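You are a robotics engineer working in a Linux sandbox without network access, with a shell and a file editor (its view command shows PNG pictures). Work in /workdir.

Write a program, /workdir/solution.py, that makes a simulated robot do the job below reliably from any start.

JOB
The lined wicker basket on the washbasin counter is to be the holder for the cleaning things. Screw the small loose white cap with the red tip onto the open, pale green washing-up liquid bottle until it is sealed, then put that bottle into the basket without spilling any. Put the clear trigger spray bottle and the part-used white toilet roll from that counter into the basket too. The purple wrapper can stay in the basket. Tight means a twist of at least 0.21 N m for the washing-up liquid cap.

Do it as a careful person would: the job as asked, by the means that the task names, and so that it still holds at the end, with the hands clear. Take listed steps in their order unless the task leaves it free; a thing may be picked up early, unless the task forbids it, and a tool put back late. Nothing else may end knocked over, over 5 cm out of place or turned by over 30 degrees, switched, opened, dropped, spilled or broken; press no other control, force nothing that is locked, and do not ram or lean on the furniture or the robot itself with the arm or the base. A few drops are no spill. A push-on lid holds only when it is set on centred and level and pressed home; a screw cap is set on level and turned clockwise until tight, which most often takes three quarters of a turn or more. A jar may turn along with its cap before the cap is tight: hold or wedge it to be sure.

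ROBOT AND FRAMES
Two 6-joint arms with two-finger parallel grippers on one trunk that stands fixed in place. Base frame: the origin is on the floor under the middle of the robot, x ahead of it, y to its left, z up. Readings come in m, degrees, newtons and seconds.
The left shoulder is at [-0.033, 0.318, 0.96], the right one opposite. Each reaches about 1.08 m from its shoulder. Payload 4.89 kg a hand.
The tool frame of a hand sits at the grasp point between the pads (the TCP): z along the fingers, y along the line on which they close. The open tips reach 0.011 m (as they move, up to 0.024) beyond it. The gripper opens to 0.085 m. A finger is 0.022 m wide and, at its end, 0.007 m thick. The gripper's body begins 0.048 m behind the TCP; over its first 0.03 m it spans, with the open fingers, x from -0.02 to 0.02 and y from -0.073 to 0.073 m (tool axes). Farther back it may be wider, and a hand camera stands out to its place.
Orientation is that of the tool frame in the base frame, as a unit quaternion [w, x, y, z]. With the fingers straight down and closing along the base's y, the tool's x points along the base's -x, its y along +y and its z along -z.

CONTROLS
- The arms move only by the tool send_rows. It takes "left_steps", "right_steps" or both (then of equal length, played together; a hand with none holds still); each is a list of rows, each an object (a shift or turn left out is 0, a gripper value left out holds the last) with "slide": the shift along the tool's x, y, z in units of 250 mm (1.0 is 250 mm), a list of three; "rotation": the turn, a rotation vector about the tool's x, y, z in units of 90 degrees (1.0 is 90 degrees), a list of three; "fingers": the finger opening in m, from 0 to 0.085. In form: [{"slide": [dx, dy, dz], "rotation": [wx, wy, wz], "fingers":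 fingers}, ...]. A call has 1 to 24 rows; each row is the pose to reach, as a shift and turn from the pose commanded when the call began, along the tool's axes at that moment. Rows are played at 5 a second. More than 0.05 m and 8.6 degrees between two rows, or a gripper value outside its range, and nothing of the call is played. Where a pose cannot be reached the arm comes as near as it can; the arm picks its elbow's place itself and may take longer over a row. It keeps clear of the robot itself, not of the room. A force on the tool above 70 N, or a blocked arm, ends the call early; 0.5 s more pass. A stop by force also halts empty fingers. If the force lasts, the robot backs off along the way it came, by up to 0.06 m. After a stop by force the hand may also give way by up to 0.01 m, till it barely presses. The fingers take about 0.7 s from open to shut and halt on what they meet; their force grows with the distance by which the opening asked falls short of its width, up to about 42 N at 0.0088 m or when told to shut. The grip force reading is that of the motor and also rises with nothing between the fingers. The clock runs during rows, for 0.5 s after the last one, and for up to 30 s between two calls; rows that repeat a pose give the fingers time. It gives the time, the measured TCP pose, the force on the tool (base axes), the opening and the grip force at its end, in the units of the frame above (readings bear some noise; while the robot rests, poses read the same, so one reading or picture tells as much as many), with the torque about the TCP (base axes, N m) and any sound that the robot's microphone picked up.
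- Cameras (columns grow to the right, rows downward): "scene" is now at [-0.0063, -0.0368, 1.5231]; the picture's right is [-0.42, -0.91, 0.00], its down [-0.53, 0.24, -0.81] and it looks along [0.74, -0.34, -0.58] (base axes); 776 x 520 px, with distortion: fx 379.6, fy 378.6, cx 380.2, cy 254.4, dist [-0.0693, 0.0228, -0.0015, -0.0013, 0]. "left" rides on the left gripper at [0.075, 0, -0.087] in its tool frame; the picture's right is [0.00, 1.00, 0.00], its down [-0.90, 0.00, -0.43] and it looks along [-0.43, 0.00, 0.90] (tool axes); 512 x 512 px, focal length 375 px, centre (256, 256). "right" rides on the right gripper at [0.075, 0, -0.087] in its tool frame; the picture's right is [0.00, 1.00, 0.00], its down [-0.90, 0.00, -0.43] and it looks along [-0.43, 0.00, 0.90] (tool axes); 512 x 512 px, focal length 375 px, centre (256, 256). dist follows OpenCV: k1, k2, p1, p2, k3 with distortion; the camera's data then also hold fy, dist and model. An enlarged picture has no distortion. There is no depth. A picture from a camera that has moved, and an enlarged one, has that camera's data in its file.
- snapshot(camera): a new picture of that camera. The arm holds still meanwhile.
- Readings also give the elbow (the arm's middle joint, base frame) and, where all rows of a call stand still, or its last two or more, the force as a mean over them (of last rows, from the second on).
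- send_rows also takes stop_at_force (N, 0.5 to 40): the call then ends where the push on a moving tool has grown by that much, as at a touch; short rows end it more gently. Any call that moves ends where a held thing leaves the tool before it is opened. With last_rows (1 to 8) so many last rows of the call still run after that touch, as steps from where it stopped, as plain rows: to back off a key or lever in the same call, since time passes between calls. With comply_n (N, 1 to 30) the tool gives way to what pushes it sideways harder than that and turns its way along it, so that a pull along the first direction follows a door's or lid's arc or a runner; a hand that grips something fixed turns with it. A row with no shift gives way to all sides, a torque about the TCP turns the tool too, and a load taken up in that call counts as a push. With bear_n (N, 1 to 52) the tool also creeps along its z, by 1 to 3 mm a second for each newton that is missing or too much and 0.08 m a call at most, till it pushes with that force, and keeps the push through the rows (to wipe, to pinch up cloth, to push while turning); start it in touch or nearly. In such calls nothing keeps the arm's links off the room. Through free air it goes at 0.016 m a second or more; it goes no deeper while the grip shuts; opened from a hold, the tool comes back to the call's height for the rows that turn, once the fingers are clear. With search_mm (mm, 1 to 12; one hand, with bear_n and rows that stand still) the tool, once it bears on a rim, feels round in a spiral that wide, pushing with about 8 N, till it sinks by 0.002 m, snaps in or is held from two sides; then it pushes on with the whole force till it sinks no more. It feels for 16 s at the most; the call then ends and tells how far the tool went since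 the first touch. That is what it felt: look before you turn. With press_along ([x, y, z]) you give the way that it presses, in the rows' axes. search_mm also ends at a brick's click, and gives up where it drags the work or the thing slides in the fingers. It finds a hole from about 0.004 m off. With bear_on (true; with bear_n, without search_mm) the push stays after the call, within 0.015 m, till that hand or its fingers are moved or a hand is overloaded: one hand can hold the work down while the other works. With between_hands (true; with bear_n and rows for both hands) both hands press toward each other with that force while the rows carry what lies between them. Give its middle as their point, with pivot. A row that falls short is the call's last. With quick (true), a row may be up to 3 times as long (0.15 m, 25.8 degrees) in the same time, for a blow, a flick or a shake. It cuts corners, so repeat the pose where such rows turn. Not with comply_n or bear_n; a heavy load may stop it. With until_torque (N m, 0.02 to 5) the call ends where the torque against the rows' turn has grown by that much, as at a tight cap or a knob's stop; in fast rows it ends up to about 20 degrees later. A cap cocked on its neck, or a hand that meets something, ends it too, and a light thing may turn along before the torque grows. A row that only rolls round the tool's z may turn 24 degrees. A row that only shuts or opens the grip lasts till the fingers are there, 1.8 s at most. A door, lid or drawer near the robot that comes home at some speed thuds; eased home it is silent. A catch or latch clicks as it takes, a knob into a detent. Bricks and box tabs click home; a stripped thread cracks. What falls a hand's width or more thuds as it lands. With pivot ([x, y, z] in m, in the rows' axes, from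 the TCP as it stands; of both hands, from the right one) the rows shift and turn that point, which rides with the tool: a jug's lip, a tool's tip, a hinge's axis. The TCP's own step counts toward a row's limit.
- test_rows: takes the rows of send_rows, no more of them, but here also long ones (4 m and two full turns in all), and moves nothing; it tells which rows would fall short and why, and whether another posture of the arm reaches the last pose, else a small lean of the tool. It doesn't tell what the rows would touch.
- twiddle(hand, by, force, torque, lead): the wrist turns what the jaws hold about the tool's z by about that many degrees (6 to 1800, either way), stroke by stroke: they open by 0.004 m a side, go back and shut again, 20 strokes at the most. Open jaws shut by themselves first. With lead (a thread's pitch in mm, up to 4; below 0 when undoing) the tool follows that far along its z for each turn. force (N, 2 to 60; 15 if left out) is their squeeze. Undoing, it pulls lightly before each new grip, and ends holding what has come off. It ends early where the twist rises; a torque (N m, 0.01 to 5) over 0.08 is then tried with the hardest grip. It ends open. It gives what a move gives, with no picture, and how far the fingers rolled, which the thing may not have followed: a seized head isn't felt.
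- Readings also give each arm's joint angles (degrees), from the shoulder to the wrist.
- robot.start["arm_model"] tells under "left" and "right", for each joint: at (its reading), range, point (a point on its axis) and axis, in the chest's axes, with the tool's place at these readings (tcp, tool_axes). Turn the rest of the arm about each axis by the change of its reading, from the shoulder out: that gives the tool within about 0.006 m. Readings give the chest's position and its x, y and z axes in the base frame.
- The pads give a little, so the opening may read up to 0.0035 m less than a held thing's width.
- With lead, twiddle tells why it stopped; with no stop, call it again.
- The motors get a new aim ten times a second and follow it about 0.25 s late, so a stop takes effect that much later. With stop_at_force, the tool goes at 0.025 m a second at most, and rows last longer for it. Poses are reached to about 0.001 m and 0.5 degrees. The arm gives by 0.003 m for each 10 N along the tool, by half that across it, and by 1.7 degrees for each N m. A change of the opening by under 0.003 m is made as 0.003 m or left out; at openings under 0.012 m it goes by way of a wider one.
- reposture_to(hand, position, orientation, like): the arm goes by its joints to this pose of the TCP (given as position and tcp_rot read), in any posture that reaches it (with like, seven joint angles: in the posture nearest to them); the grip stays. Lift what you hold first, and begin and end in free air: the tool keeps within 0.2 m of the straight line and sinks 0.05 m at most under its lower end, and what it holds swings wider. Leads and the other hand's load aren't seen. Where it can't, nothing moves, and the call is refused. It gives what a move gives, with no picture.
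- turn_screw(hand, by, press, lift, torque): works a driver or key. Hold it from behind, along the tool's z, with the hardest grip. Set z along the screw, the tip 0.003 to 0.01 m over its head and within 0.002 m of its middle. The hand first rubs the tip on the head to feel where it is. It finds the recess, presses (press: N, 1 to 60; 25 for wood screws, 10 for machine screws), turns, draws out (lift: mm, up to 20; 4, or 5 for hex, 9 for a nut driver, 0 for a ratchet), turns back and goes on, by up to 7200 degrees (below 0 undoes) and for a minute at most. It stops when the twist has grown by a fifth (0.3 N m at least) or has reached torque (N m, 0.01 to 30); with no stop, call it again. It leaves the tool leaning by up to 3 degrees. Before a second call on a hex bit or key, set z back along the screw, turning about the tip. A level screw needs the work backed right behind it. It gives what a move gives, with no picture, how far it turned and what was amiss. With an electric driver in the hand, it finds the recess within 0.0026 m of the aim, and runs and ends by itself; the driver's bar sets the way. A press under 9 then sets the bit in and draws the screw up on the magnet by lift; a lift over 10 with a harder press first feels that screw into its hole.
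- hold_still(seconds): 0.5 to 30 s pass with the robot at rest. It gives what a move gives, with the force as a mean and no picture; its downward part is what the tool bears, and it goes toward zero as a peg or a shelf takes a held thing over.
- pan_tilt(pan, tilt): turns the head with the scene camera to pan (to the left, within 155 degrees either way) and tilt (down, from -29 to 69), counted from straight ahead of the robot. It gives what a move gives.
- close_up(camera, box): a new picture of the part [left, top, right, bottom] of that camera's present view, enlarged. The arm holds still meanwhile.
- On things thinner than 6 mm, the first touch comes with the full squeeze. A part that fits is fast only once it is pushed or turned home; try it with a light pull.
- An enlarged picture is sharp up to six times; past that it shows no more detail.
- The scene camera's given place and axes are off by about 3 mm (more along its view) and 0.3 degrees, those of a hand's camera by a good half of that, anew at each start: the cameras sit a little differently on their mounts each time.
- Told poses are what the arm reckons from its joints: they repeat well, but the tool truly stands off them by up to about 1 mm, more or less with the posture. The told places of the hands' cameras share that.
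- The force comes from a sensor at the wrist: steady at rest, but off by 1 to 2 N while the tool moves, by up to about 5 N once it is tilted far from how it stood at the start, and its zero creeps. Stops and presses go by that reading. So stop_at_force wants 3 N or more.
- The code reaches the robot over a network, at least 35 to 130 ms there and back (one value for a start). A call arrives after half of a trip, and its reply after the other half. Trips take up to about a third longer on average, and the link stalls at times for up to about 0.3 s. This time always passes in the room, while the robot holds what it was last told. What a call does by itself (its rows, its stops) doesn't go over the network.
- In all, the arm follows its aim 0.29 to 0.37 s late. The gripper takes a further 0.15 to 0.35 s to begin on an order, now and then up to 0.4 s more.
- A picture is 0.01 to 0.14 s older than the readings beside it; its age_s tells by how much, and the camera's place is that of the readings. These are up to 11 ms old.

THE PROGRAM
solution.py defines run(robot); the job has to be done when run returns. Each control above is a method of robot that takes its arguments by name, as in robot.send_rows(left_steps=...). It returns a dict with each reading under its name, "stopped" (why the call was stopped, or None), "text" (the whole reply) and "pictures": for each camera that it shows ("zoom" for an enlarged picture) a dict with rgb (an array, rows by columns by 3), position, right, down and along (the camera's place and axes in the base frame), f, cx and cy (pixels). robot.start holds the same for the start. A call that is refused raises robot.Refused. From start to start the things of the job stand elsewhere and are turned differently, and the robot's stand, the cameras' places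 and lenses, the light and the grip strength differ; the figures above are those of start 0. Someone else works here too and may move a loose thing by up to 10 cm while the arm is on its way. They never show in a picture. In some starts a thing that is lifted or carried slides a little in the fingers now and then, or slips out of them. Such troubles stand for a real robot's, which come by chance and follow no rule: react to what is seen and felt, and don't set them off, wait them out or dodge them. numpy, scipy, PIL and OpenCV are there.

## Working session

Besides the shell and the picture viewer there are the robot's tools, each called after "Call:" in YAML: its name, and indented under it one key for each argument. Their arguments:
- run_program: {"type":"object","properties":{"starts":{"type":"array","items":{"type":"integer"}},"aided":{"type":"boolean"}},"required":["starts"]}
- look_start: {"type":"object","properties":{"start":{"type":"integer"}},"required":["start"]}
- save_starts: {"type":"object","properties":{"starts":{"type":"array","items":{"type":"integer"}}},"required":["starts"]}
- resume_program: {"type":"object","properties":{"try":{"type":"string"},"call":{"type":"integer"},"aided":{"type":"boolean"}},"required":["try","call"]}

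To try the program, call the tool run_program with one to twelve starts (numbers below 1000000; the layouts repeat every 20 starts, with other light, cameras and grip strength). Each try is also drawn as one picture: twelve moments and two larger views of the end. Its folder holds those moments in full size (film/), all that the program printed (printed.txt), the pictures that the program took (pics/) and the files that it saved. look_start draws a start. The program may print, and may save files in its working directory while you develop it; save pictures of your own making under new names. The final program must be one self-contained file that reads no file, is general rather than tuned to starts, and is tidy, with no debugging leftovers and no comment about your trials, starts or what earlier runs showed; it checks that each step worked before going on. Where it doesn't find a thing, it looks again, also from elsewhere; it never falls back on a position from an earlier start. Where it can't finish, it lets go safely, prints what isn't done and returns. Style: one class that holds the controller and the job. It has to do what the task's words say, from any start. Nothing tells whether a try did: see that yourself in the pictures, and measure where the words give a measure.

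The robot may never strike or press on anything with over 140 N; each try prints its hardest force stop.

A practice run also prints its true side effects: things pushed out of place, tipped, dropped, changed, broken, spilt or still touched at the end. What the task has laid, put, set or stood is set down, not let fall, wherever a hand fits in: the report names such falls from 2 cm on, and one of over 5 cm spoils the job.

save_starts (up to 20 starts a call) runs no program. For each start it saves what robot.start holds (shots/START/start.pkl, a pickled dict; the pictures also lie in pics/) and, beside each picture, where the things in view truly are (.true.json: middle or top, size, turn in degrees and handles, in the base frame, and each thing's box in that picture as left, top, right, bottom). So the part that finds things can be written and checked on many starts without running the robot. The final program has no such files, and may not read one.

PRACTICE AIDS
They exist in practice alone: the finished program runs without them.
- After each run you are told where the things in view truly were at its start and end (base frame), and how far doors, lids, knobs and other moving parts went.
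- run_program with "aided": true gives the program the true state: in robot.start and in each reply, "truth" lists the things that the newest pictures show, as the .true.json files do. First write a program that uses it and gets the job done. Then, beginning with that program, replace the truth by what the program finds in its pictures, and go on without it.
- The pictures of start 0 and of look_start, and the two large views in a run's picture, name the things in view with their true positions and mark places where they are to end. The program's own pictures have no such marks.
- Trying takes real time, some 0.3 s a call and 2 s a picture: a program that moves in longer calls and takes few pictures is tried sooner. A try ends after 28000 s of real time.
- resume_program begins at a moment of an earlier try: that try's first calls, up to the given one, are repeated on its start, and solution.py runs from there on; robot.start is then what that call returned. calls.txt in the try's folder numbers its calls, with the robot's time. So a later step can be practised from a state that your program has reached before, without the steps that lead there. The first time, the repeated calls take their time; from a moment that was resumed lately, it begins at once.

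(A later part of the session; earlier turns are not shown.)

Call:
run_program:
  starts: [321,324,307,204,334,328,332,333,335,336,338,329]
  aided: true

```text
start 321: the program ran to its end; ended at 550 s after 282 calls; force stops 0; side effects: none; picture: runs/032_start321/film.png
truly, at the start (base frame, m): washing-up liquid bottle middle [0.87, -0.422, 0.944], turned -88.0 degrees; lined wicker basket middle [0.707, -0.226, 0.948], turned -180.0 degrees; glass cleaner spray middle [0.775, -0.445, 0.978], turned -105.0 degrees; part-used toilet roll middle [0.665, -0.4, 0.896], turned 137.0 degrees; heater cord middle [0.304, -0.848, 1.34]; dark teal towel middle [0.494, 0.342, 1.288], its own corners [[0.611, 0.316, 0.894], [0.387, 0.371, 0.885], [0.361, 0.341, 1.284], [0.593, 0.293, 1.274]], 7% lying open
truly, at the end (base frame, m): washing-up liquid bottle middle [0.821, -0.445, 0.944], turned -135.0 degrees; lined wicker basket middle [0.707, -0.226, 0.948], turned -180.0 degrees; glass cleaner spray middle [0.718, -0.423, 0.978], turned -103.0 degrees; part-used toilet roll middle [0.63, -0.426, 0.896], turned 137.0 degrees; red spray trigger middle [0.726, -0.384, 1.068], turned to -0.0 degrees (shut 0.0, open 22.0); purple toilet roll pack middle [0.707, -0.228, 0.928]; washing-up liquid cap middle [0.811, -0.49, 0.867], turned -124.0 degrees; dark teal towel middle [0.494, 0.342, 1.288], its own corners [[0.611, 0.316, 0.894], [0.387, 0.371, 0.885], [0.361, 0.341, 1.284], [0.593, 0.293, 1.274]], 7% lying open; hot tap knob middle [0.826, -0.733, 1.096], turned to 0.0 degrees (shut 0.0, open 90.0); blue tap lever middle [0.849, -0.704, 1.248], turned to 0.0 degrees (shut 0.0, open 90.0)
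truly, parts that move: red spray trigger turns from 0 (shut) to 22 (open) degrees: -0 at the start, -0 to -0 on the way, -0 at the end; blue tap lever turns from 0 (shut) to 90 (open) degrees: 0 at the start, 0 to 0 on the way, 0 at the end; hot tap knob turns from 0 (shut) to 90 (open) degrees: 0 at the start, 0 to 0 on the way, 0 at the end; hand soap pump slides from 0 (shut) to 12 (open) mm: -0 at the start, -0 to -0 on the way, -0 at the end
  taps 1 [-0.2  0.5 -1.8] 1.4
NOTE heard: thud 173.0 [  0.826  -0.45    1.051 -39.77   -0.147]
Trouble: the cap is not between the fingers
Trouble at 181.1 [ 0.826 -0.449  1.106 39.731 -0.323]
Trouble: the bottle is no longer where it was
Trouble at 259.1 [  0.723  -0.336   1.084 -80.06   44.963]
Trouble: the fingers missed the bottle
Trouble at 301.1 [  0.723  -0.336   1.084 -80.086  45.242]
Trouble: the fingers missed the bottle
Trouble at 342.8 [  0.728  -0.337   1.084 -90.137  44.897]
Trouble: the fingers missed the bottle
Trouble at 385.7 [  0.727  -0.337   1.084 -89.651  45.259]
Trouble: the bottle is no longer where it was
Trouble at 420.2 [  0.726  -0.336   1.084 -90.075  44.897]
Trouble: the fingers missed the bottle
Trouble at 464.3 [  0.728  -0.336   1.084 -89.969  44.791]
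Trouble: the fingers missed the bottle
Trouble at 506.6 [  0.719  -0.336   1.084 -80.114  44.913]
Trouble: the fingers missed the bottle
Trouble at 550.2 [  0.728  -0.335   1.084 -90.     45.078]
Not done: the cap is not screwed tight; the bottle is not in the basket; the spray is not in the basket; the roll is not in the basket

start 324: the program ran to its end; ended at 453 s after 220 calls; force stops 0; side effects: none; picture: runs/032_start324/film.png
truly, at the start (base frame, m): washing-up liquid bottle middle [0.792, -0.35, 0.944], turned 15.0 degrees; lined wicker basket middle [0.664, -0.183, 0.948], turned -180.0 degrees; glass cleaner spray middle [0.758, -0.443, 0.978], turned -166.0 degrees; part-used toilet roll middle [0.648, -0.411, 0.896], turned -180.0 degrees; dark teal towel middle [0.494, 0.343, 1.288], its own corners [[0.611, 0.316, 0.894], [0.387, 0.372, 0.885], [0.362, 0.341, 1.284], [0.593, 0.292, 1.274]], 7% lying open; heater cord middle [0.304, -0.848, 1.34]
truly, at the end (base frame, m): washing-up liquid bottle middle [0.735, -0.32, 0.942], turned 43.0 degrees; lined wicker basket middle [0.664, -0.183, 0.948], turned -180.0 degrees; glass cleaner spray middle [0.758, -0.443, 0.978], turned -166.0 degrees; part-used toilet roll middle [0.648, -0.411, 0.896], turned -180.0 degrees; washing-up liquid cap middle [0.698, -0.292, 1.034], turned -12.0 degrees; red spray trigger middle [0.796, -0.433, 1.068], turned to -0.0 degrees (shut 0.0, open 22.0); purple toilet roll pack middle [0.663, -0.192, 0.921]; dark teal towel middle [0.494, 0.343, 1.288], its own corners [[0.611, 0.316, 0.894], [0.387, 0.372, 0.885], [0.362, 0.341, 1.284], [0.593, 0.292, 1.274]], 7% lying open
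truly, parts that move: red spray trigger turns from 0 (shut) to 22 (open) degrees: -0 at the start, -0 to -0 on the way, -0 at the end; blue tap lever turns from 0 (shut) to 90 (open) degrees: 0 at the start, 0 to 0 on the way, 0 at the end; hot tap knob turns from 0 (shut) to 90 (open) degrees: 0 at the start, 0 to 0 on the way, 0 at the end; hand soap pump slides from 0 (shut) to 12 (open) mm: -0 at the start, -0 to -0 on the way, -0 at the end
77.5
  TILT bottle 27 [0.735, -0.32, 0.942] 279.6
  TILT bottle 27 [0.735, -0.32, 0.942] 281.8
  TILT bottle 27 [0.735, -0.32, 0.942] 284.3
  TILT bottle 27 [0.735, -0.32, 0.942] 293.3
  TILT bottle 27 [0.735, -0.32, 0.942] 295.8
  TILT bottle 27 [0.735, -0.32, 0.942] 298.4
Trouble: the bottle cannot be seen
Trouble at 298.4 [  0.606  -0.25    1.244 -29.887  19.447]
  TILT bottle 27 [0.735, -0.32, 0.942] 309.9
  TILT bottle 27 [0.735, -0.32, 0.942] 312.8
  TILT bottle 27 [0.735, -0.32, 0.942] 315.4
  TILT bottle 27 [0.735, -0.32, 0.942] 317.5
  TILT bottle 27 [0.735, -0.32, 0.942] 319.7
  TILT bottle 27 [0.735, -0.32, 0.942] 322.2
  TILT bottle 27 [0.735, -0.32, 0.942] 330.7
  TILT bottle 27 [0.735, -0.32, 0.942] 333.0
  TILT bottle 27 [0.735, -0.32, 0.942] 335.6
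Trouble: the bottle cannot be seen
Trouble at 335.6 [  0.606  -0.25    1.243 -29.74   19.186]
  TILT bottle 27 [0.735, -0.32, 0.942] 347.5
  TILT bottle 27 [0.735, -0.32, 0.942] 350.4
  TILT bottle 27 [0.735, -0.32, 0.942] 353.0
  TILT bottle 27 [0.735, -0.32, 0.942] 355.0
  TILT bottle 27 [0.735, -0.32, 0.942] 357.3
  TILT bottle 27 [0.735, -0.32, 0.942] 359.8
  TILT bottle 27 [0.735, -0.32, 0.942] 369.9
  TILT bottle 27 [0.735, -0.32, 0.942] 372.1
  TILT bottle 27 [0.735, -0.32, 0.942] 374.8
Trouble: the bottle cannot be seen
Trouble at 374.8 [  0.606  -0.25    1.243 -29.906  19.476]
  TILT bottle 27 [0.735, -0.32, 0.942] 386.8
  TILT bottle 27 [0.735, -0.32, 0.942] 389.7
  TILT bottle 27 [0.735, -0.32, 0.942] 392.3
  TILT bottle 27 [0.735, -0.32, 0.942] 394.4
  TILT bottle 27 [0.735, -0.32, 0.942] 396.6
  TILT bottle 27 [0.735, -0.32, 0.942] 399.1
  TILT bottle 27 [0.735, -0.32, 0.942] 408.9
  TILT bottle 27 [0.735, -0.32, 0.942] 411.2
  TILT bottle 27 [0.735, -0.32, 0.942] 413.8
Trouble: the bottle cannot be seen
Trouble at 413.8 [  0.606  -0.251   1.244 -29.654  19.576]
  TILT bottle 27 [0.735, -0.32, 0.942] 425.6
  TILT bottle 27 [0.735, -0.32, 0.942] 428.5
  TILT bottle 27 [0.735, -0.32, 0.942] 431.1
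  TILT bottle 27 [0.735, -0.32, 0.942] 433.2
  TILT bottle 27 [0.735, -0.32, 0.942] 435.4
  TILT bottle 27 [0.735, -0.32, 0.942] 437.9
  TILT bottle 27 [0.735, -0.32, 0.942] 447.3
  TILT bottle 27 [0.735, -0.32, 0.942] 449.7
  TILT bottle 27 [0.735, -0.32, 0.942] 452.3
Trouble: the bottle cannot be seen
Trouble at 452.3 [  0.606  -0.25    1.243 -30.005  19.689]
Not done: the cap is not screwed tight; the bottle is not in the basket; the spray is not in the basket; the roll is not in the basket

start 307: the program ran to its end; ended at 395 s after 203 calls; force stops 0; side effects: none; picture: runs/032_start307/film.png
truly, at the start (base frame, m): washing-up liquid bottle middle [0.766, -0.378, 0.944], turned 176.0 degrees; lined wicker basket middle [0.738, -0.228, 0.948], turned 4.0 degrees; glass cleaner spray middle [0.789, -0.473, 0.978], turned -15.0 degrees; part-used toilet roll middle [0.614, -0.392, 0.896], turned -27.0 degrees; dark teal towel middle [0.494, 0.342, 1.288], its own corners [[0.611, 0.316, 0.894], [0.387, 0.371, 0.885], [0.361, 0.341, 1.284], [0.593, 0.293, 1.274]], 7% lying open; red spray trigger middle [0.751, -0.463, 1.068], turned to -0.0 degrees (shut 0.0, open 22.0)
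truly, at the end (base frame, m): washing-up liquid bottle middle [0.786, -0.185, 0.955], turned -176.0 degrees; lined wicker basket middle [0.738, -0.228, 0.948], turned 4.0 degrees; glass cleaner spray middle [0.772, -0.263, 0.99], turned 12.0 degrees; part-used toilet roll middle [0.686, -0.228, 0.909], turned -21.0 degrees; red spray trigger middle [0.734, -0.273, 1.079], turned to -0.0 degrees (shut 0.0, open 22.0); washing-up liquid cap middle [0.786, -0.185, 1.058], turned -72.0 degrees; dark teal towel middle [0.494, 0.342, 1.288], its own corners [[0.611, 0.316, 0.894], [0.387, 0.371, 0.885], [0.361, 0.341, 1.284], [0.593, 0.293, 1.274]], 7% lying open; purple toilet roll pack middle [0.754, -0.214, 0.881]
truly, parts that move: red spray trigger turns from 0 (shut) to 22 (open) degrees: -0 at the start, -0 to -0 on the way, -0 at the end; blue tap lever turns from 0 (shut) to 90 (open) degrees: 0 at the start, 0 to 0 on the way, 0 at the end; hot tap knob turns from 0 (shut) to 90 (open) degrees: 0 at the start, 0 to 0 on the way, 0 at the end; hand soap pump slides from 0 (shut) to 12 (open) mm: -0 at the start, -0 to -0 on the way, -0 at the end
  taps 11 [ 1.3 -2.  -9.8] 2.6
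Done.

start 204: the program ran to its end; ended at 352 s after 166 calls; force stops 0; side effects: none; picture: runs/032_start204/film.png
truly, at the start (base frame, m): washing-up liquid bottle middle [0.792, -0.35, 0.944], turned 15.0 degrees; lined wicker basket middle [0.664, -0.183, 0.948], turned -180.0 degrees; glass cleaner spray middle [0.758, -0.443, 0.978], turned -166.0 degrees; part-used toilet roll middle [0.648, -0.411, 0.896], turned -180.0 degrees; dark teal towel middle [0.494, 0.343, 1.288], its own corners [[0.611, 0.316, 0.894], [0.387, 0.372, 0.885], [0.362, 0.341, 1.284], [0.593, 0.292, 1.274]], 7% lying open; red spray trigger middle [0.796, -0.433, 1.068], turned to -0.0 degrees (shut 0.0, open 22.0)
truly, at the end (base frame, m): washing-up liquid bottle middle [0.713, -0.139, 0.956], turned 171.0 degrees; lined wicker basket middle [0.677, -0.19, 0.948], turned -179.0 degrees; glass cleaner spray middle [0.728, -0.224, 0.99], turned -179.0 degrees; part-used toilet roll middle [0.627, -0.197, 0.91], turned -136.0 degrees; hot tap knob middle [0.826, -0.733, 1.096], turned to 0.0 degrees (shut 0.0, open 90.0); red spray trigger middle [0.768, -0.224, 1.08], turned to -0.0 degrees (shut 0.0, open 22.0); dark teal towel middle [0.494, 0.343, 1.288], its own corners [[0.611, 0.316, 0.894], [0.387, 0.372, 0.885], [0.362, 0.341, 1.284], [0.593, 0.292, 1.274]], 7% lying open; hand soap pump middle [0.804, -0.828, 1.039], slid to -0.0 (shut 0.0, open 0.012); washing-up liquid cap middle [0.714, -0.136, 1.059], turned 93.0 degrees; hand soap bottle middle [0.808, -0.835, 0.963], turned -149.0 degrees
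truly, parts that move: red spray trigger turns from 0 (shut) to 22 (open) degrees: -0 at the start, -0 to -0 on the way, -0 at the end; blue tap lever turns from 0 (shut) to 90 (open) degrees: 0 at the start, 0 to 0 on the way, 0 at the end; hot tap knob turns from 0 (shut) to 90 (open) degrees: 0 at the start, 0 to 0 on the way, 0 at the end; hand soap pump slides from 0 (shut) to 12 (open) mm: -0 at the start, -0 to -0 on the way, -0 at the end
  taps 2 [-0.4  0.5 -9.7] 2.5
NOTE the left forearm leant on something, up to 4 N 167.1 [ 0.585 -0.368  1.324 57.562 29.852]
NOTE the left forearm leant on something, up to 5 N 168.2 [ 0.585 -0.368  1.324 57.562 29.852]
NOTE the left forearm leant on something, up to 5 N 169.4 [ 0.585 -0.368  1.324 57.562 29.852]
NOTE the left forearm leant on something, up to 5 N 170.5 [ 0.585 -0.368  1.324 57.562 29.852]
NOTE the left forearm leant on something, up to 5 N 172.1 [ 0.586 -0.368  1.324 57.61  30.293]
Done.

start 334: the program ran to its end; ended at 411 s after 192 calls; force stops 0; side effects: none; picture: runs/032_start334/film.png
truly, at the start (base frame, m): washing-up liquid bottle middle [0.864, -0.325, 0.944], turned -85.0 degrees; lined wicker basket middle [0.707, -0.226, 0.948], turned 180.0 degrees; glass cleaner spray middle [0.734, -0.402, 0.978], turned -65.0 degrees; part-used toilet roll middle [0.615, -0.385, 0.896], turned -116.0 degrees; dark teal towel middle [0.494, 0.342, 1.288], its own corners [[0.612, 0.316, 0.894], [0.388, 0.371, 0.885], [0.362, 0.341, 1.284], [0.593, 0.292, 1.274]], 7% lying open
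truly, at the end (base frame, m): washing-up liquid bottle middle [0.754, -0.188, 0.956], turned 10.0 degrees; lined wicker basket middle [0.707, -0.226, 0.948], turned 180.0 degrees; glass cleaner spray middle [0.744, -0.259, 0.991], turned 8.0 degrees; part-used toilet roll middle [0.656, -0.227, 0.911], turned -141.0 degrees; red spray trigger middle [0.706, -0.264, 1.081], turned to -0.0 degrees (shut 0.0, open 22.0); hot tap knob middle [0.826, -0.733, 1.096], turned to 0.0 degrees (shut 0.0, open 90.0); washing-up liquid cap middle [0.755, -0.186, 1.059], turned 63.0 degrees; dark teal towel middle [0.494, 0.342, 1.288], its own corners [[0.612, 0.316, 0.894], [0.388, 0.371, 0.885], [0.362, 0.341, 1.284], [0.593, 0.292, 1.274]], 7% lying open; hand soap pump middle [0.803, -0.828, 1.039], slid to -0.0 (shut 0.0, open 0.012); purple toilet roll pack middle [0.709, -0.239, 0.867]; hand soap bottle middle [0.808, -0.836, 0.963], turned -149.0 degrees
truly, parts that move: red spray trigger turns from 0 (shut) to 22 (open) degrees: -0 at the start, -0 to -0 on the way, -0 at the end; hot tap knob turns from 0 (shut) to 90 (open) degrees: 0 at the start, 0 to 0 on the way, 0 at the end; hand soap pump slides from 0 (shut) to 12 (open) mm: -0 at the start, -0 to -0 on the way, -0 at the end
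  taps 1 [-0.4  0.1 -9.6] 2.2
Done.

start 328: the program ran to its end; ended at 467 s after 231 calls; force stops 0; side effects: none; picture: runs/032_start328/film.png
truly, at the start (base frame, m): washing-up liquid bottle middle [0.816, -0.377, 0.944], turned -130.0 degrees; lined wicker basket middle [0.774, -0.185, 0.948], turned 3.0 degrees; glass cleaner spray middle [0.758, -0.443, 0.978], turned -166.0 degrees; part-used toilet roll middle [0.612, -0.383, 0.896], turned 115.0 degrees; dark teal towel middle [0.494, 0.342, 1.288], its own corners [[0.611, 0.316, 0.894], [0.387, 0.372, 0.885], [0.362, 0.341, 1.284], [0.593, 0.292, 1.274]], 7% lying open
truly, at the end (base frame, m): washing-up liquid bottle middle [0.821, -0.147, 0.955], turned -8.0 degrees; lined wicker basket middle [0.774, -0.185, 0.948], turned 3.0 degrees; glass cleaner spray middle [0.828, -0.222, 0.99], turned -178.0 degrees; part-used toilet roll middle [0.721, -0.19, 0.911], turned 147.0 degrees; washing-up liquid cap middle [0.821, -0.147, 1.058], turned -172.0 degrees; dark teal towel middle [0.494, 0.342, 1.288], its own corners [[0.611, 0.316, 0.894], [0.387, 0.372, 0.885], [0.362, 0.341, 1.284], [0.593, 0.292, 1.274]], 7% lying open; purple toilet roll pack middle [0.791, -0.172, 0.883]
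truly, parts that move: red spray trigger turns from 0 (shut) to 22 (open) degrees: -0 at the start, -0 to -0 on the way, -0 at the end; blue tap lever turns from 0 (shut) to 90 (open) degrees: 0 at the start, 0 to 0 on the way, 0 at the end; hot tap knob turns from 0 (shut) to 90 (open) degrees: 0 at the start, 0 to 0 on the way, 0 at the end; hand soap pump slides from 0 (shut) to 12 (open) mm: -0 at the start, -0 to -0 on the way, -0 at the end
  taps 8 [-1.4 -1.8 -9.8] 2.8
Done.

start 332: the program ran to its end; ended at 397 s after 212 calls; force stops 0; side effects: none; picture: runs/032_start332/film.png
truly, at the start (base frame, m): washing-up liquid bottle middle [0.816, -0.377, 0.944], turned -130.0 degrees; lined wicker basket middle [0.707, -0.226, 0.948], turned 180.0 degrees; glass cleaner spray middle [0.758, -0.443, 0.978], turned -166.0 degrees; part-used toilet roll middle [0.622, -0.387, 0.896], turned -55.0 degrees; dark teal towel middle [0.494, 0.342, 1.288], its own corners [[0.611, 0.316, 0.894], [0.387, 0.371, 0.885], [0.362, 0.341, 1.284], [0.593, 0.292, 1.274]], 7% lying open
truly, at the end (base frame, m): washing-up liquid bottle middle [0.757, -0.186, 0.956], turned -11.0 degrees; lined wicker basket middle [0.707, -0.226, 0.948], turned 180.0 degrees; glass cleaner spray middle [0.758, -0.258, 0.99], turned 179.0 degrees; part-used toilet roll middle [0.66, -0.229, 0.91], turned -30.0 degrees; hot tap knob middle [0.826, -0.733, 1.096], turned to 0.0 degrees (shut 0.0, open 90.0); red spray trigger middle [0.798, -0.258, 1.079], turned to -0.0 degrees (shut 0.0, open 22.0); washing-up liquid cap middle [0.758, -0.184, 1.059], turned 97.0 degrees; dark teal towel middle [0.494, 0.342, 1.288], its own corners [[0.611, 0.316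, 0.894], [0.387, 0.371, 0.885], [0.362, 0.341, 1.284], [0.593, 0.292, 1.274]], 7% lying open; hand soap pump middle [0.803, -0.828, 1.039], slid to -0.0 (shut 0.0, open 0.012); purple toilet roll pack middle [0.712, -0.239, 0.866]; hand soap bottle middle [0.808, -0.836, 0.963], turned -149.0 degrees
truly, parts that move: red spray trigger turns from 0 (shut) to 22 (open) degrees: -0 at the start, -0 to -0 on the way, -0 at the end; hot tap knob turns from 0 (shut) to 90 (open) degrees: 0 at the start, 0 to 0 on the way, 0 at the end; hand soap pump slides from 0 (shut) to 12 (open) mm: -0 at the start, -0 to -0 on the way, -0 at the end
  taps 9 [ 2.1  0.9 -9.5] 2.9
Trouble: the roll is no longer where it was
Trouble at 323.5 [ 0.613 -0.39   0.999 40.143 10.015]
Done.

start 333: the program ran to its end; ended at 368 s after 172 calls; force stops 0; side effects: none; picture: runs/032_start333/film.png
truly, at the start (base frame, m): washing-up liquid bottle middle [0.817, -0.377, 0.944], turned -130.0 degrees; lined wicker basket middle [0.707, -0.226, 0.948], turned -180.0 degrees; glass cleaner spray middle [0.758, -0.443, 0.978], turned -166.0 degrees; part-used toilet roll middle [0.617, -0.401, 0.896], turned 136.0 degrees; heater cord middle [0.304, -0.848, 1.34]; dark teal towel middle [0.494, 0.343, 1.288], its own corners [[0.611, 0.316, 0.894], [0.387, 0.372, 0.885], [0.361, 0.341, 1.284], [0.593, 0.292, 1.274]], 7% lying open
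truly, at the end (base frame, m): washing-up liquid bottle middle [0.757, -0.183, 0.956], turned -12.0 degrees; lined wicker basket middle [0.707, -0.226, 0.948], turned 180.0 degrees; glass cleaner spray middle [0.756, -0.258, 0.99], turned 179.0 degrees; part-used toilet roll middle [0.657, -0.229, 0.911], turned 119.0 degrees; hot tap knob middle [0.826, -0.733, 1.096], turned to 0.0 degrees (shut 0.0, open 90.0); red spray trigger middle [0.796, -0.257, 1.079], turned to -0.0 degrees (shut 0.0, open 22.0); washing-up liquid cap middle [0.758, -0.181, 1.059], turned 96.0 degrees; dark teal towel middle [0.494, 0.343, 1.288], its own corners [[0.611, 0.316, 0.894], [0.387, 0.372, 0.885], [0.361, 0.341, 1.284], [0.593, 0.292, 1.274]], 7% lying open; purple toilet roll pack middle [0.71, -0.237, 0.865]
truly, parts that move: red spray trigger turns from 0 (shut) to 22 (open) degrees: -0 at the start, -0 to -0 on the way, -0 at the end; blue tap lever turns from 0 (shut) to 90 (open) degrees: 0 at the start, 0 to 0 on the way, 0 at the end; hot tap knob turns from 0 (shut) to 90 (open) degrees: 0 at the start, 0 to 0 on the way, 0 at the end
  taps 3 [ 0.4 -0.7 -9.9] 1.9
Done.

start 335: the program ran to its end; ended at 355 s after 165 calls; force stops 0; side effects: none; picture: runs/032_start335/film.png
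truly, at the start (base frame, m): washing-up liquid bottle middle [0.816, -0.377, 0.944], turned -130.0 degrees; lined wicker basket middle [0.701, -0.202, 0.948], turned 8.0 degrees; glass cleaner spray middle [0.758, -0.443, 0.978], turned -166.0 degrees; part-used toilet roll middle [0.648, -0.411, 0.896], turned 180.0 degrees; dark teal towel middle [0.494, 0.342, 1.288], its own corners [[0.611, 0.316, 0.894], [0.386, 0.372, 0.886], [0.362, 0.341, 1.283], [0.593, 0.292, 1.274]], 7% lying open
truly, at the end (base frame, m): washing-up liquid bottle middle [0.742, -0.158, 0.955], turned -2.0 degrees; lined wicker basket middle [0.701, -0.202, 0.948], turned 8.0 degrees; glass cleaner spray middle [0.752, -0.232, 0.99], turned -173.0 degrees; part-used toilet roll middle [0.649, -0.206, 0.909], turned -150.0 degrees; hot tap knob middle [0.826, -0.733, 1.096], turned to 0.0 degrees (shut 0.0, open 90.0); red spray trigger middle [0.791, -0.229, 1.08], turned to -0.0 degrees (shut 0.0, open 22.0); dark teal towel middle [0.494, 0.342, 1.288], its own corners [[0.611, 0.316, 0.894], [0.386, 0.372, 0.886], [0.362, 0.341, 1.283], [0.593, 0.292, 1.274]], 7% lying open; washing-up liquid cap middle [0.742, -0.158, 1.058], turned 118.0 degrees; hand soap pump middle [0.803, -0.828, 1.039], slid to -0.0 (shut 0.0, open 0.012)
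truly, parts that move: red spray trigger turns from 0 (shut) to 22 (open) degrees: -0 at the start, -0 to -0 on the way, -0 at the end; blue tap lever turns from 0 (shut) to 90 (open) degrees: 0 at the start, 0 to 0 on the way, 0 at the end; hot tap knob turns from 0 (shut) to 90 (open) degrees: 0 at the start, 0 to 0 on the way, 0 at the end; hand soap pump slides from 0 (shut) to 12 (open) mm: -0 at the start, -0 to -0 on the way, -0 at the end
  taps 1 [ 0.5 -0.  -0.6] 1.5
Done.

start 336: the program ran to its end; ended at 458 s after 253 calls; force stops 0; side effects: none; picture: runs/032_start336/film.png
truly, at the start (base frame, m): washing-up liquid bottle middle [0.816, -0.377, 0.944], turned -130.0 degrees; lined wicker basket middle [0.701, -0.205, 0.948], turned -170.0 degrees; glass cleaner spray middle [0.758, -0.443, 0.978], turned -166.0 degrees; part-used toilet roll middle [0.626, -0.383, 0.896], turned -117.0 degrees; dark teal towel middle [0.494, 0.342, 1.288], its own corners [[0.611, 0.316, 0.894], [0.387, 0.372, 0.885], [0.362, 0.341, 1.284], [0.593, 0.292, 1.274]], 7% lying open; heater cord middle [0.304, -0.848, 1.34]
truly, at the end (base frame, m): washing-up liquid bottle middle [0.817, -0.377, 0.944], turned -130.0 degrees; lined wicker basket middle [0.701, -0.205, 0.948], turned -170.0 degrees; glass cleaner spray middle [0.731, -0.448, 0.978], turned -165.0 degrees; part-used toilet roll middle [0.626, -0.383, 0.896], turned -117.0 degrees; red spray trigger middle [0.769, -0.438, 1.068], turned to -0.0 degrees (shut 0.0, open 22.0); purple toilet roll pack middle [0.702, -0.215, 0.921]; washing-up liquid cap middle [0.642, -0.343, 0.86], turned -135.0 degrees; dark teal towel middle [0.494, 0.342, 1.288], its own corners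 [[0.611, 0.316, 0.894], [0.387, 0.372, 0.885], [0.362, 0.341, 1.284], [0.593, 0.292, 1.274]], 7% lying open
truly, parts that move: red spray trigger turns from 0 (shut) to 22 (open) degrees: -0 at the start, -0 to -0 on the way, -0 at the end; blue tap lever turns from 0 (shut) to 90 (open) degrees: 0 at the start, 0 to 0 on the way, 0 at the end; hot tap knob turns from 0 (shut) to 90 (open) degrees: 0 at the start, 0 to 0 on the way, 0 at the end; hand soap pump slides from 0 (shut) to 12 (open) mm: -0 at the start, -0 to -0 on the way, -0 at the end
  taps 7 [-0.   2.  -4.7] 1.7
NOTE heard: thud 96.3 [  0.811  -0.371   1.062 109.791  -0.413]
Trouble: the cap is not between the fingers
Trouble at 101.5 [  0.812  -0.371   1.106 110.363   0.319]
Trouble: the bottle is no longer where it was
Trouble at 172.5 [ 0.824 -0.38   1.106 49.902 -0.256]
Trouble: the cap is not between the fingers
Trouble at 227.6 [ 0.82  -0.379  1.106 60.257  0.   ]
Trouble: the bottle cannot be seen
Trouble at 257.6 [  0.606  -0.249   1.243 -29.877  19.665]
Trouble: the cap is not between the fingers
Trouble at 300.1 [ 0.82  -0.379  1.106 60.101 -0.042]
Trouble: the cap is not between the fingers
Trouble at 335.5 [ 0.82  -0.378  1.106 60.257  0.355]
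Trouble: the cap is not between the fingers
Trouble at 388.7 [ 0.822 -0.379  1.106 60.1    0.24 ]
Trouble: the cap is not between the fingers
Trouble at 422.0 [ 0.822 -0.38   1.106 60.001 -0.141]
Trouble: the cap is not between the fingers
Trouble at 457.6 [ 0.821 -0.379  1.106 60.101 -0.057]
Not done: the cap is not screwed tight; the bottle is not in the basket; the spray is not in the basket; the roll is not in the basket

start 338: the program ran to its end; ended at 739 s after 369 calls; force stops 0; side effects: none; picture: runs/032_start338/film.png
truly, at the start (base frame, m): washing-up liquid bottle middle [0.816, -0.377, 0.944], turned -130.0 degrees; lined wicker basket middle [0.707, -0.226, 0.948], turned 180.0 degrees; glass cleaner spray middle [0.758, -0.443, 0.978], turned -166.0 degrees; part-used toilet roll middle [0.636, -0.404, 0.896], turned 137.0 degrees; dark teal towel middle [0.494, 0.342, 1.288], its own corners [[0.612, 0.316, 0.894], [0.388, 0.371, 0.885], [0.362, 0.341, 1.284], [0.593, 0.292, 1.274]], 7% lying open
truly, at the end (base frame, m): washing-up liquid bottle middle [0.76, -0.182, 0.956], turned -10.0 degrees; lined wicker basket middle [0.707, -0.226, 0.948], turned 180.0 degrees; glass cleaner spray middle [0.755, -0.26, 0.99], turned -180.0 degrees; part-used toilet roll middle [0.718, -0.391, 0.896], turned 150.0 degrees; purple toilet roll pack middle [0.713, -0.236, 0.877]; washing-up liquid cap middle [0.761, -0.18, 1.059], turned -157.0 degrees; dark teal towel middle [0.494, 0.342, 1.288], its own corners [[0.612, 0.316, 0.894], [0.388, 0.371, 0.885], [0.362, 0.341, 1.284], [0.593, 0.292, 1.274]], 7% lying open; blue tap lever middle [0.849, -0.704, 1.248], turned to 0.0 degrees (shut 0.0, open 90.0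)
truly, parts that move: red spray trigger turns from 0 (shut) to 22 (open) degrees: -0 at the start, -0 to -0 on the way, -0 at the end; blue tap lever turns from 0 (shut) to 90 (open) degrees: 0 at the start, 0 to 0 on the way, 0 at the end; hot tap knob turns from 0 (shut) to 90 (open) degrees: 0 at the start, 0 to 0 on the way, 0 at the end
  taps 3 [  0.8  -0.7 -12.2] 2.2
Trouble: the hand was held up on its way (stopped in row 5 (right hand): the held thing left the tool; the commanded pose is now the measured one)
Trouble at 270.9 [ 0.75  -0.446  1.181 17.952 30.09 ]
Trouble: the hand was held up on its way (stopped in row 4 (right hand): the held thing left the tool; the commanded pose is now the measured one)
Trouble at 426.8 [  0.727  -0.402   0.971 -29.68  -10.022]
Trouble: the fingers missed the roll
Trouble at 472.1 [ 0.715 -0.405  1.    40.022 10.447]
Trouble: the hand was held up on its way (stopped in row 4 (right hand): the held thing left the tool; the commanded pose is now the measured one)
Trouble at 513.9 [ 0.721 -0.397  0.969 40.027  9.979]
Trouble: the hand was held up on its way (stopped in row 4 (right hand): the held thing left the tool; the commanded pose is now the measured one)
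Trouble at 559.0 [ 0.72  -0.396  0.97  40.166 10.2  ]
Trouble: the hand was held up on its way (stopped in row 4 (right hand): the held thing left the tool; the commanded pose is now the measured one)
Trouble at 603.8 [ 0.72  -0.394  0.969 39.785 10.269]
Trouble: the hand was held up on its way (stopped in row 4 (right hand): the held thing left the tool; the commanded pose is now the measured one)
Trouble at 648.6 [ 0.718 -0.394  0.969 39.951  9.993]
Trouble: the fingers missed the roll
Trouble at 693.9 [ 0.712 -0.399  0.999 50.254 10.16 ]
Trouble: the hand was held up on its way (stopped in row 4 (right hand): the held thing left the tool; the commanded pose is now the measured one)
Trouble at 733.3 [ 0.716 -0.392  0.969 49.971 10.015]
Not done: the roll is not in the basket

start 329: the program ran to its end; ended at 493 s after 257 calls; force stops 0; side effects: none; picture: runs/032_start329/film.png
truly, at the start (base frame, m): washing-up liquid bottle middle [0.866, -0.428, 0.944], turned -163.0 degrees; lined wicker basket middle [0.707, -0.226, 0.948], turned 180.0 degrees; glass cleaner spray middle [0.758, -0.443, 0.978], turned -166.0 degrees; part-used toilet roll middle [0.613, -0.401, 0.896], turned 27.0 degrees; dark teal towel middle [0.494, 0.342, 1.288], its own corners [[0.611, 0.316, 0.894], [0.387, 0.371, 0.885], [0.362, 0.341, 1.283], [0.593, 0.292, 1.274]], 7% lying open
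truly, at the end (base frame, m): washing-up liquid bottle middle [0.755, -0.184, 0.956], turned -169.0 degrees; lined wicker basket middle [0.707, -0.226, 0.948], turned 180.0 degrees; glass cleaner spray middle [0.763, -0.263, 0.99], turned -178.0 degrees; part-used toilet roll middle [0.658, -0.233, 0.91], turned 9.0 degrees; hot tap knob middle [0.826, -0.733, 1.096], turned to 0.0 degrees (shut 0.0, open 90.0); red spray trigger middle [0.803, -0.262, 1.08], turned to -0.0 degrees (shut 0.0, open 22.0); washing-up liquid cap middle [0.756, -0.181, 1.059], turned 12.0 degrees; dark teal towel middle [0.494, 0.342, 1.288], its own corners [[0.611, 0.316, 0.894], [0.387, 0.371, 0.885], [0.362, 0.341, 1.283], [0.593, 0.292, 1.274]], 7% lying open; hand soap pump middle [0.803, -0.828, 1.039], slid to -0.0 (shut 0.0, open 0.012); purple toilet roll pack middle [0.712, -0.235, 0.867]
truly, parts that move: red spray trigger turns from 0 (shut) to 22 (open) degrees: -0 at the start, -0 to -0 on the way, -0 at the end; hot tap knob turns from 0 (shut) to 90 (open) degrees: 0 at the start, 0 to 0 on the way, 0 at the end; hand soap pump slides from 0 (shut) to 12 (open) mm: -0 at the start, -0 to -0 on the way, -0 at the end
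  taps 9 [  2.    0.9 -10.2] 2.8
Done.
```

```bash
cd /workdir && for s in 321 324 307 204 334 328 332 333 335 336 338 329; do echo -n "$s: "; grep "   tap " runs/032_start$s/full.txt | sed 's/.*tap \([0-9]*\) \[ *\([-0-9.]*\) *\([-0-9.]*\) *\([-0-9.]*\) *\] \([-0-9.]*\) \(.*\)/(\4,\5)/' | tr '\n' ' '; grep "   tap " runs/032_start$s/full.txt | tail -1 | awk '{print "unladen",$NF}'; done; grep -B12 -A3 "taps" runs/032_start321/full.txt | cut -c1-170
```

```text
321: (-1.8,1.4) unladen -1.6
324: (-13.1,2.4) unladen 0.1
307: (-0.4,0.7) (-0.7,0.4) (-0.4,0.5) (-0.4,1.1) (-0.4,0.9) (-0.3,1.1) (-0.4,0.8) (-0.5,1.1) (-0.6,0.6) (-0.4,1.0) (-9.8,2.6) unladen -0.4
204: (-0.1,0.6) (-9.7,2.5) unladen 0.3
334: (-9.6,2.2) unladen 0.2
328: (-0.6,-0.1) (-0.4,0.1) (-0.5,0.1) (-0.4,0.5) (-0.4,0.5) (-0.5,0.1) (-0.6,-0.1) (-9.8,2.8) unladen -0.1
332: (-0.4,0.5) (-0.4,0.8) (-0.6,0.9) (-0.5,0.8) (-0.4,0.5) (-0.5,0.6) (-0.4,0.5) (-0.4,0.8) (-9.5,2.9) unladen -0.3
333: (-0.3,-0.5) (-0.4,-0.3) (-9.9,1.9) unladen 0.4
335: (-0.6,1.5) unladen -0.8
336: (-5.7,0.6) (-4.3,0.7) (-4.4,0.5) (-5.8,0.6) (-2.6,1.0) (-6.,1.1) (-4.7,1.7) unladen -0.9
338: (-1.2,0.1) (-2.7,0.3) (-12.2,2.2) unladen 0.1
329: (-0.6,0.4) (-0.9,0.8) (-0.7,0.3) (-0.7,0.5) (-0.7,0.6) (-1.,0.5) (-0.8,0.1) (-1.1,0.4) (-10.2,2.8) unladen -0.2
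     . send_rows 142.7 [ 0.6181 -0.4816  0.9038 99.9775 -0.1051] [-0.4, 0.5, 0.5] [-0.06, -0.04, -0.01] 0.0244 26.1 
     . send_rows 146.1 [ 0.6169 -0.482   1.1189 99.9781 -0.0141] [-0.8, 0.1, 0.3] [-0.02, -0.11, -0.01] 0.0244 25.8 
     . send_rows 149.4 [ 0.8276 -0.4494  1.1218 40.1327  0.1077] [-1.0, 0.3, 1.0] [-0.05, -0.14, -0.01] 0.0244 25.6 
   confirm:bottle bottle m0.22 [ 0.826 -0.45 ] err -1.9 1.0 y-2
     . send_rows 150.8 [ 0.826  -0.45    1.0781 40.2403  0.1076] [-0.4, -0.3, 1.5] [0.05, -0.06, 0.01] 0.0244 26.0 
     . send_rows 151.7 [ 0.8261 -0.45    1.0783 40.2403  0.1076] [-0.2, 0.0, 1.5] [0.02, -0.03, 0.02] 0.0244 25.4 
     . hold_still 153.2 [ 0.8261 -0.45    1.0783 40.2403  0.1076] [-0.3, -0.1, 1.6] [0.03, -0.05, 0.01] 0.0244 25.9 
     . send_rows 154.1 [ 0.8261 -0.45    1.0783 39.6236  0.1078] [-0.2, -0.1, 1.5] [0.02, -0.04, 0.01] 0.0244 25.7 
     . send_rows 156.6 [ 0.8259 -0.4495  1.0645 39.6236  0.1078] [-0.9, 1.4, 2.3] [-0.19, -0.13, 0.02] 0.0244 25.5 stopped in row 10 (right hand): the force on the tool c
     . send_rows 157.5 [ 0.8261 -0.4497  1.0695 39.6236  0.1078] [-0.3, -0.4, -0.1] [0.07, -0.04, 0.01] 0.0244 26.2 
     . hold_still 159.0 [ 0.826  -0.4497  1.0695 39.6236  0.1078] [-0.3, -0.4, 0.2] [0.06, -0.04, 0.0] 0.0244 26.3 
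   tap 0 [-0.2  0.5 -1.8] 1.4 -1.6
  taps 1 [-0.2  0.5 -1.8] 1.4
     . send_rows 160.3 [ 0.826  -0.4496  1.0648 39.6236  0.1078] [-0.1, 0.4, 1.2] [-0.05, -0.02, 0.0] 0.0244 25.8 
     . send_rows 161.6 [ 0.826  -0.4496  1.0648 39.6236  0.1078] [-0.2, 0.6, 1.3] [-0.08, -0.03, 0.02] 0.034 0.0 
     . send_rows 162.6 [ 0.826  -0.4493  1.0557 40.24   -0.0969] [-0.3, 0.7, 1.3] [-0.1, -0.02, 0.01] 0.0336 0.0 
```

```bash
cd /workdir && grep -n -v "^     \.\|TILT" runs/032_start324/full.txt | cut -c1-170 | sed -n 1,50p; grep -n -m1 -B22 "TILT" runs/032_start324/full.txt | cut -c1-200
```

```text
8:   survey0 basket m0.49 [ 0.665 -0.185] err 1.2 -1.8 y0
9:   survey0 roll m0.81 [ 0.649 -0.411] err 0.5 0.0 y0
10:   survey0 bottle m0.34 [ 0.794 -0.35 ] err 1.7 0.3 y-4
11:   survey0 spray m0.26 [ 0.76  -0.444] err 2.2 -0.7 y1
12:   survey0 cap m0.37 [ 0.621 -0.48 ]
13:  arc (np.int64(50), np.int64(-40))
17:   confirm:cap cap m0.38 [ 0.621 -0.48 ]
21:  took cap 36.7 0.0248 35.7 [-0.2, 0.2, -0.2]
25:   confirm:bottle bottle m0.16 [ 0.792 -0.352] err 0.2 -1.7 y-4
33:   tap 0 [ -0.1  -0.4 -13.1] 2.4 0.1
34:  taps 1 [ -0.1  -0.4 -13.1] 2.4
41:  stroke 90 [  0.7924  -0.3525   1.0557 -40.1321   0.4307] False 35.4
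48:  stroke 180 [  0.7916  -0.3526   1.0546 -39.984    0.6068] False 36.0
55:  stroke 247 [  0.7927  -0.3532   1.0539 -16.795   -0.0967] True 35.4
65:   survey8 basket m0.49 [ 0.665 -0.184] err 0.9 -1.5 y2
66:   survey8 roll m0.82 [ 0.648 -0.411] err 0.2 0.0 y-0
67:   survey8 bottle m0.48 [ 0.793 -0.352] err 2.1 -0.2 y-9
68:   survey8 spray m0.25 [ 0.76  -0.444] err 2.0 -0.7 y1
69:  grasp bottle [  0.7901  -0.3441   1.0514 -70.      30.    ]
73:   confirm:bottle bottle m0.42 [ 0.791 -0.354] err 0.1 -1.7 y-9
77:  took bottle 142.3 0.0244 35.8 [0.1, 0.2, -0.7]
79:  lifted 0.0244 35.9 [-0.6, 0.7, -3.8]
81:Trouble: the hand was held up on its way (stopped in row 9 (right hand): the held thing left the tool; the commanded pose is now the measured one)
82:Trouble at 146.1 [  0.748  -0.351   1.121 -43.196  30.452]
98:   survey15 basket m0.44 [ 0.666 -0.184] err 1.5 -1.5 y0
99:   survey15 roll m0.82 [ 0.649 -0.411] err 0.5 -0.3 y0
100:   survey15 bottle m0.07 [ 0.692 -0.306] err -43.4 14.1 y58
101:   survey15 spray m0.24 [ 0.761 -0.443] err 2.9 0.2 y1
108:   survey15 basket m0.43 [ 0.666 -0.184] err 2.4 -1.5 y0
109:   survey15 roll m0.82 [ 0.649 -0.411] err 0.5 -0.3 y0
110:   survey15 bottle m0.07 [ 0.689 -0.303] err -46.2 16.9 y-62
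111:   survey15 spray m0.23 [ 0.76  -0.443] err 1.7 -0.4 y1
112:Trouble: the bottle cannot be seen
113:Trouble at 180.4 [  0.605  -0.25    1.244 -29.725  19.513]
126:   survey24 basket m0.45 [ 0.666 -0.184] err 1.5 -1.5 y0
127:   survey24 roll m0.82 [ 0.649 -0.411] err 0.5 0.0 y-0
128:   survey24 bottle m0.07 [ 0.691 -0.306] err -43.8 13.7 y51
129:   survey24 spray m0.24 [ 0.76  -0.443] err 2.3 -0.4 y1
136:   survey24 basket m0.43 [ 0.666 -0.185] err 2.1 -1.8 y0
137:   survey24 roll m0.81 [ 0.649 -0.411] err 0.5 0.0 y0
138:   survey24 bottle m0.07 [ 0.689 -0.303] err -46.1 16.5 y-62
139:   survey24 spray m0.24 [ 0.76  -0.443] err 2.3 -0.4 y1
140:Trouble: the bottle cannot be seen
141:Trouble at 219.9 [  0.607  -0.25    1.244 -30.262  19.273]
154:   survey33 basket m0.45 [ 0.666 -0.184] err 1.8 -1.2 y2
155:   survey33 roll m0.81 [ 0.649 -0.411] err 0.5 0.3 y-0
156:   survey33 bottle m0.07 [ 0.689 -0.308] err -46.0 12.0 y62
157:   survey33 spray m0.23 [ 0.76  -0.444] err 2.3 -0.7 y1
164:   survey33 basket m0.43 [ 0.667 -0.185] err 3.0 -1.8 y0
165:   survey33 roll m0.81 [ 0.649 -0.411] err 0.5 0.0 y-0
65-   survey8 basket m0.49 [ 0.665 -0.184] err 0.9 -1.5 y2
66-   survey8 roll m0.82 [ 0.648 -0.411] err 0.2 0.0 y-0
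67-   survey8 bottle m0.48 [ 0.793 -0.352] err 2.1 -0.2 y-9
68-   survey8 spray m0.25 [ 0.76  -0.444] err 2.0 -0.7 y1
69-  grasp bottle [  0.7901  -0.3441   1.0514 -70.      30.    ]
70-     . send_rows 130.2 [ 0.6804 -0.4998  1.2094 54.8989 29.9036] [-0.7, 0.8, 0.6] [-0.14, -0.09, -0.05] 0.0396 0.0 
71-     . send_rows 135.8 [  0.7802  -0.3238   1.0969 -67.6198  30.1701] [-0.3, 0.3, -1.1] [-0.11, -0.03, 0.0] 0.0396 0.0 
72-     . send_rows 136.9 [  0.7817  -0.3201   1.0951 -70.1873  30.2015] [-0.3, 0.0, -0.7] [-0.04, -0.05, 0.0] 0.0396 0.0 
73-   confirm:bottle bottle m0.42 [ 0.791 -0.354] err 0.1 -1.7 y-9
74-     . send_rows 138.1 [  0.7805  -0.324    1.0902 -70.2763  29.5265] [0.0, 0.1, -0.8] [-0.05, -0.01, 0.0] 0.0396 0.1 
75-     . send_rows 141.0 [  0.788   -0.3466   1.0517 -69.913   30.0056] [-0.2, -0.1, -1.0] [-0.04, -0.04, 0.02] 0.0396 0.1 
76-     . send_rows 142.3 [  0.7881  -0.3467   1.0517 -69.8717  30.0327] [0.1, 0.2, -0.7] [-0.06, -0.04, 0.01] 0.0244 35.8 
77-  took bottle 142.3 0.0244 35.8 [0.1, 0.2, -0.7]
78-     . send_rows 143.8 [  0.7884  -0.3462   1.0712 -69.9255  30.3019] [-0.6, 0.7, -3.8] [-0.15, -0.06, -0.01] 0.0244 35.9 
79-  lifted 0.0244 35.9 [-0.6, 0.7, -3.8]
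80-     . send_rows 146.1 [  0.7481  -0.3506   1.1211 -43.1959  30.4522] [0.2, 0.6, -1.1] [-0.13, -0.03, -0.04] 0.0 29.0 stopped in row 9 (right hand): the held thing left the tool; the comma
81-Trouble: the hand was held up on its way (stopped in row 9 (right hand): the held thing left the tool; the commanded pose is now the measured one)
82-Trouble at 146.1 [  0.748  -0.351   1.121 -43.196  30.452]
83-     . send_rows 147.6 [  0.7475  -0.3507   1.1213 -43.2986  30.4412] [0.0, 0.6, -0.6] [-0.08, -0.02, -0.04] 0.034 0.0 
84-     . send_rows 148.9 [  0.7475  -0.3507   1.1213 -43.2986  30.4412] [-0.3, 0.7, -0.6] [-0.09, -0.04, -0.04] 0.04 0.0 
85-     . send_rows 150.5 [  0.7293  -0.3333   1.1644 -43.2986  30.4412] [-0.2, 0.6, -1.7] [-0.16, -0.09, -0.04] 0.04 0.0 
86-     . send_rows 153.4 [ 0.5334 -0.2405  1.328   0.2022 22.5972] [-0.2, 1.0, -0.4] [-0.14, -0.04, -0.06] 0.04 0.0 
87:  TILT bottle 27 [0.735, -0.32, 0.942] 153.4
```

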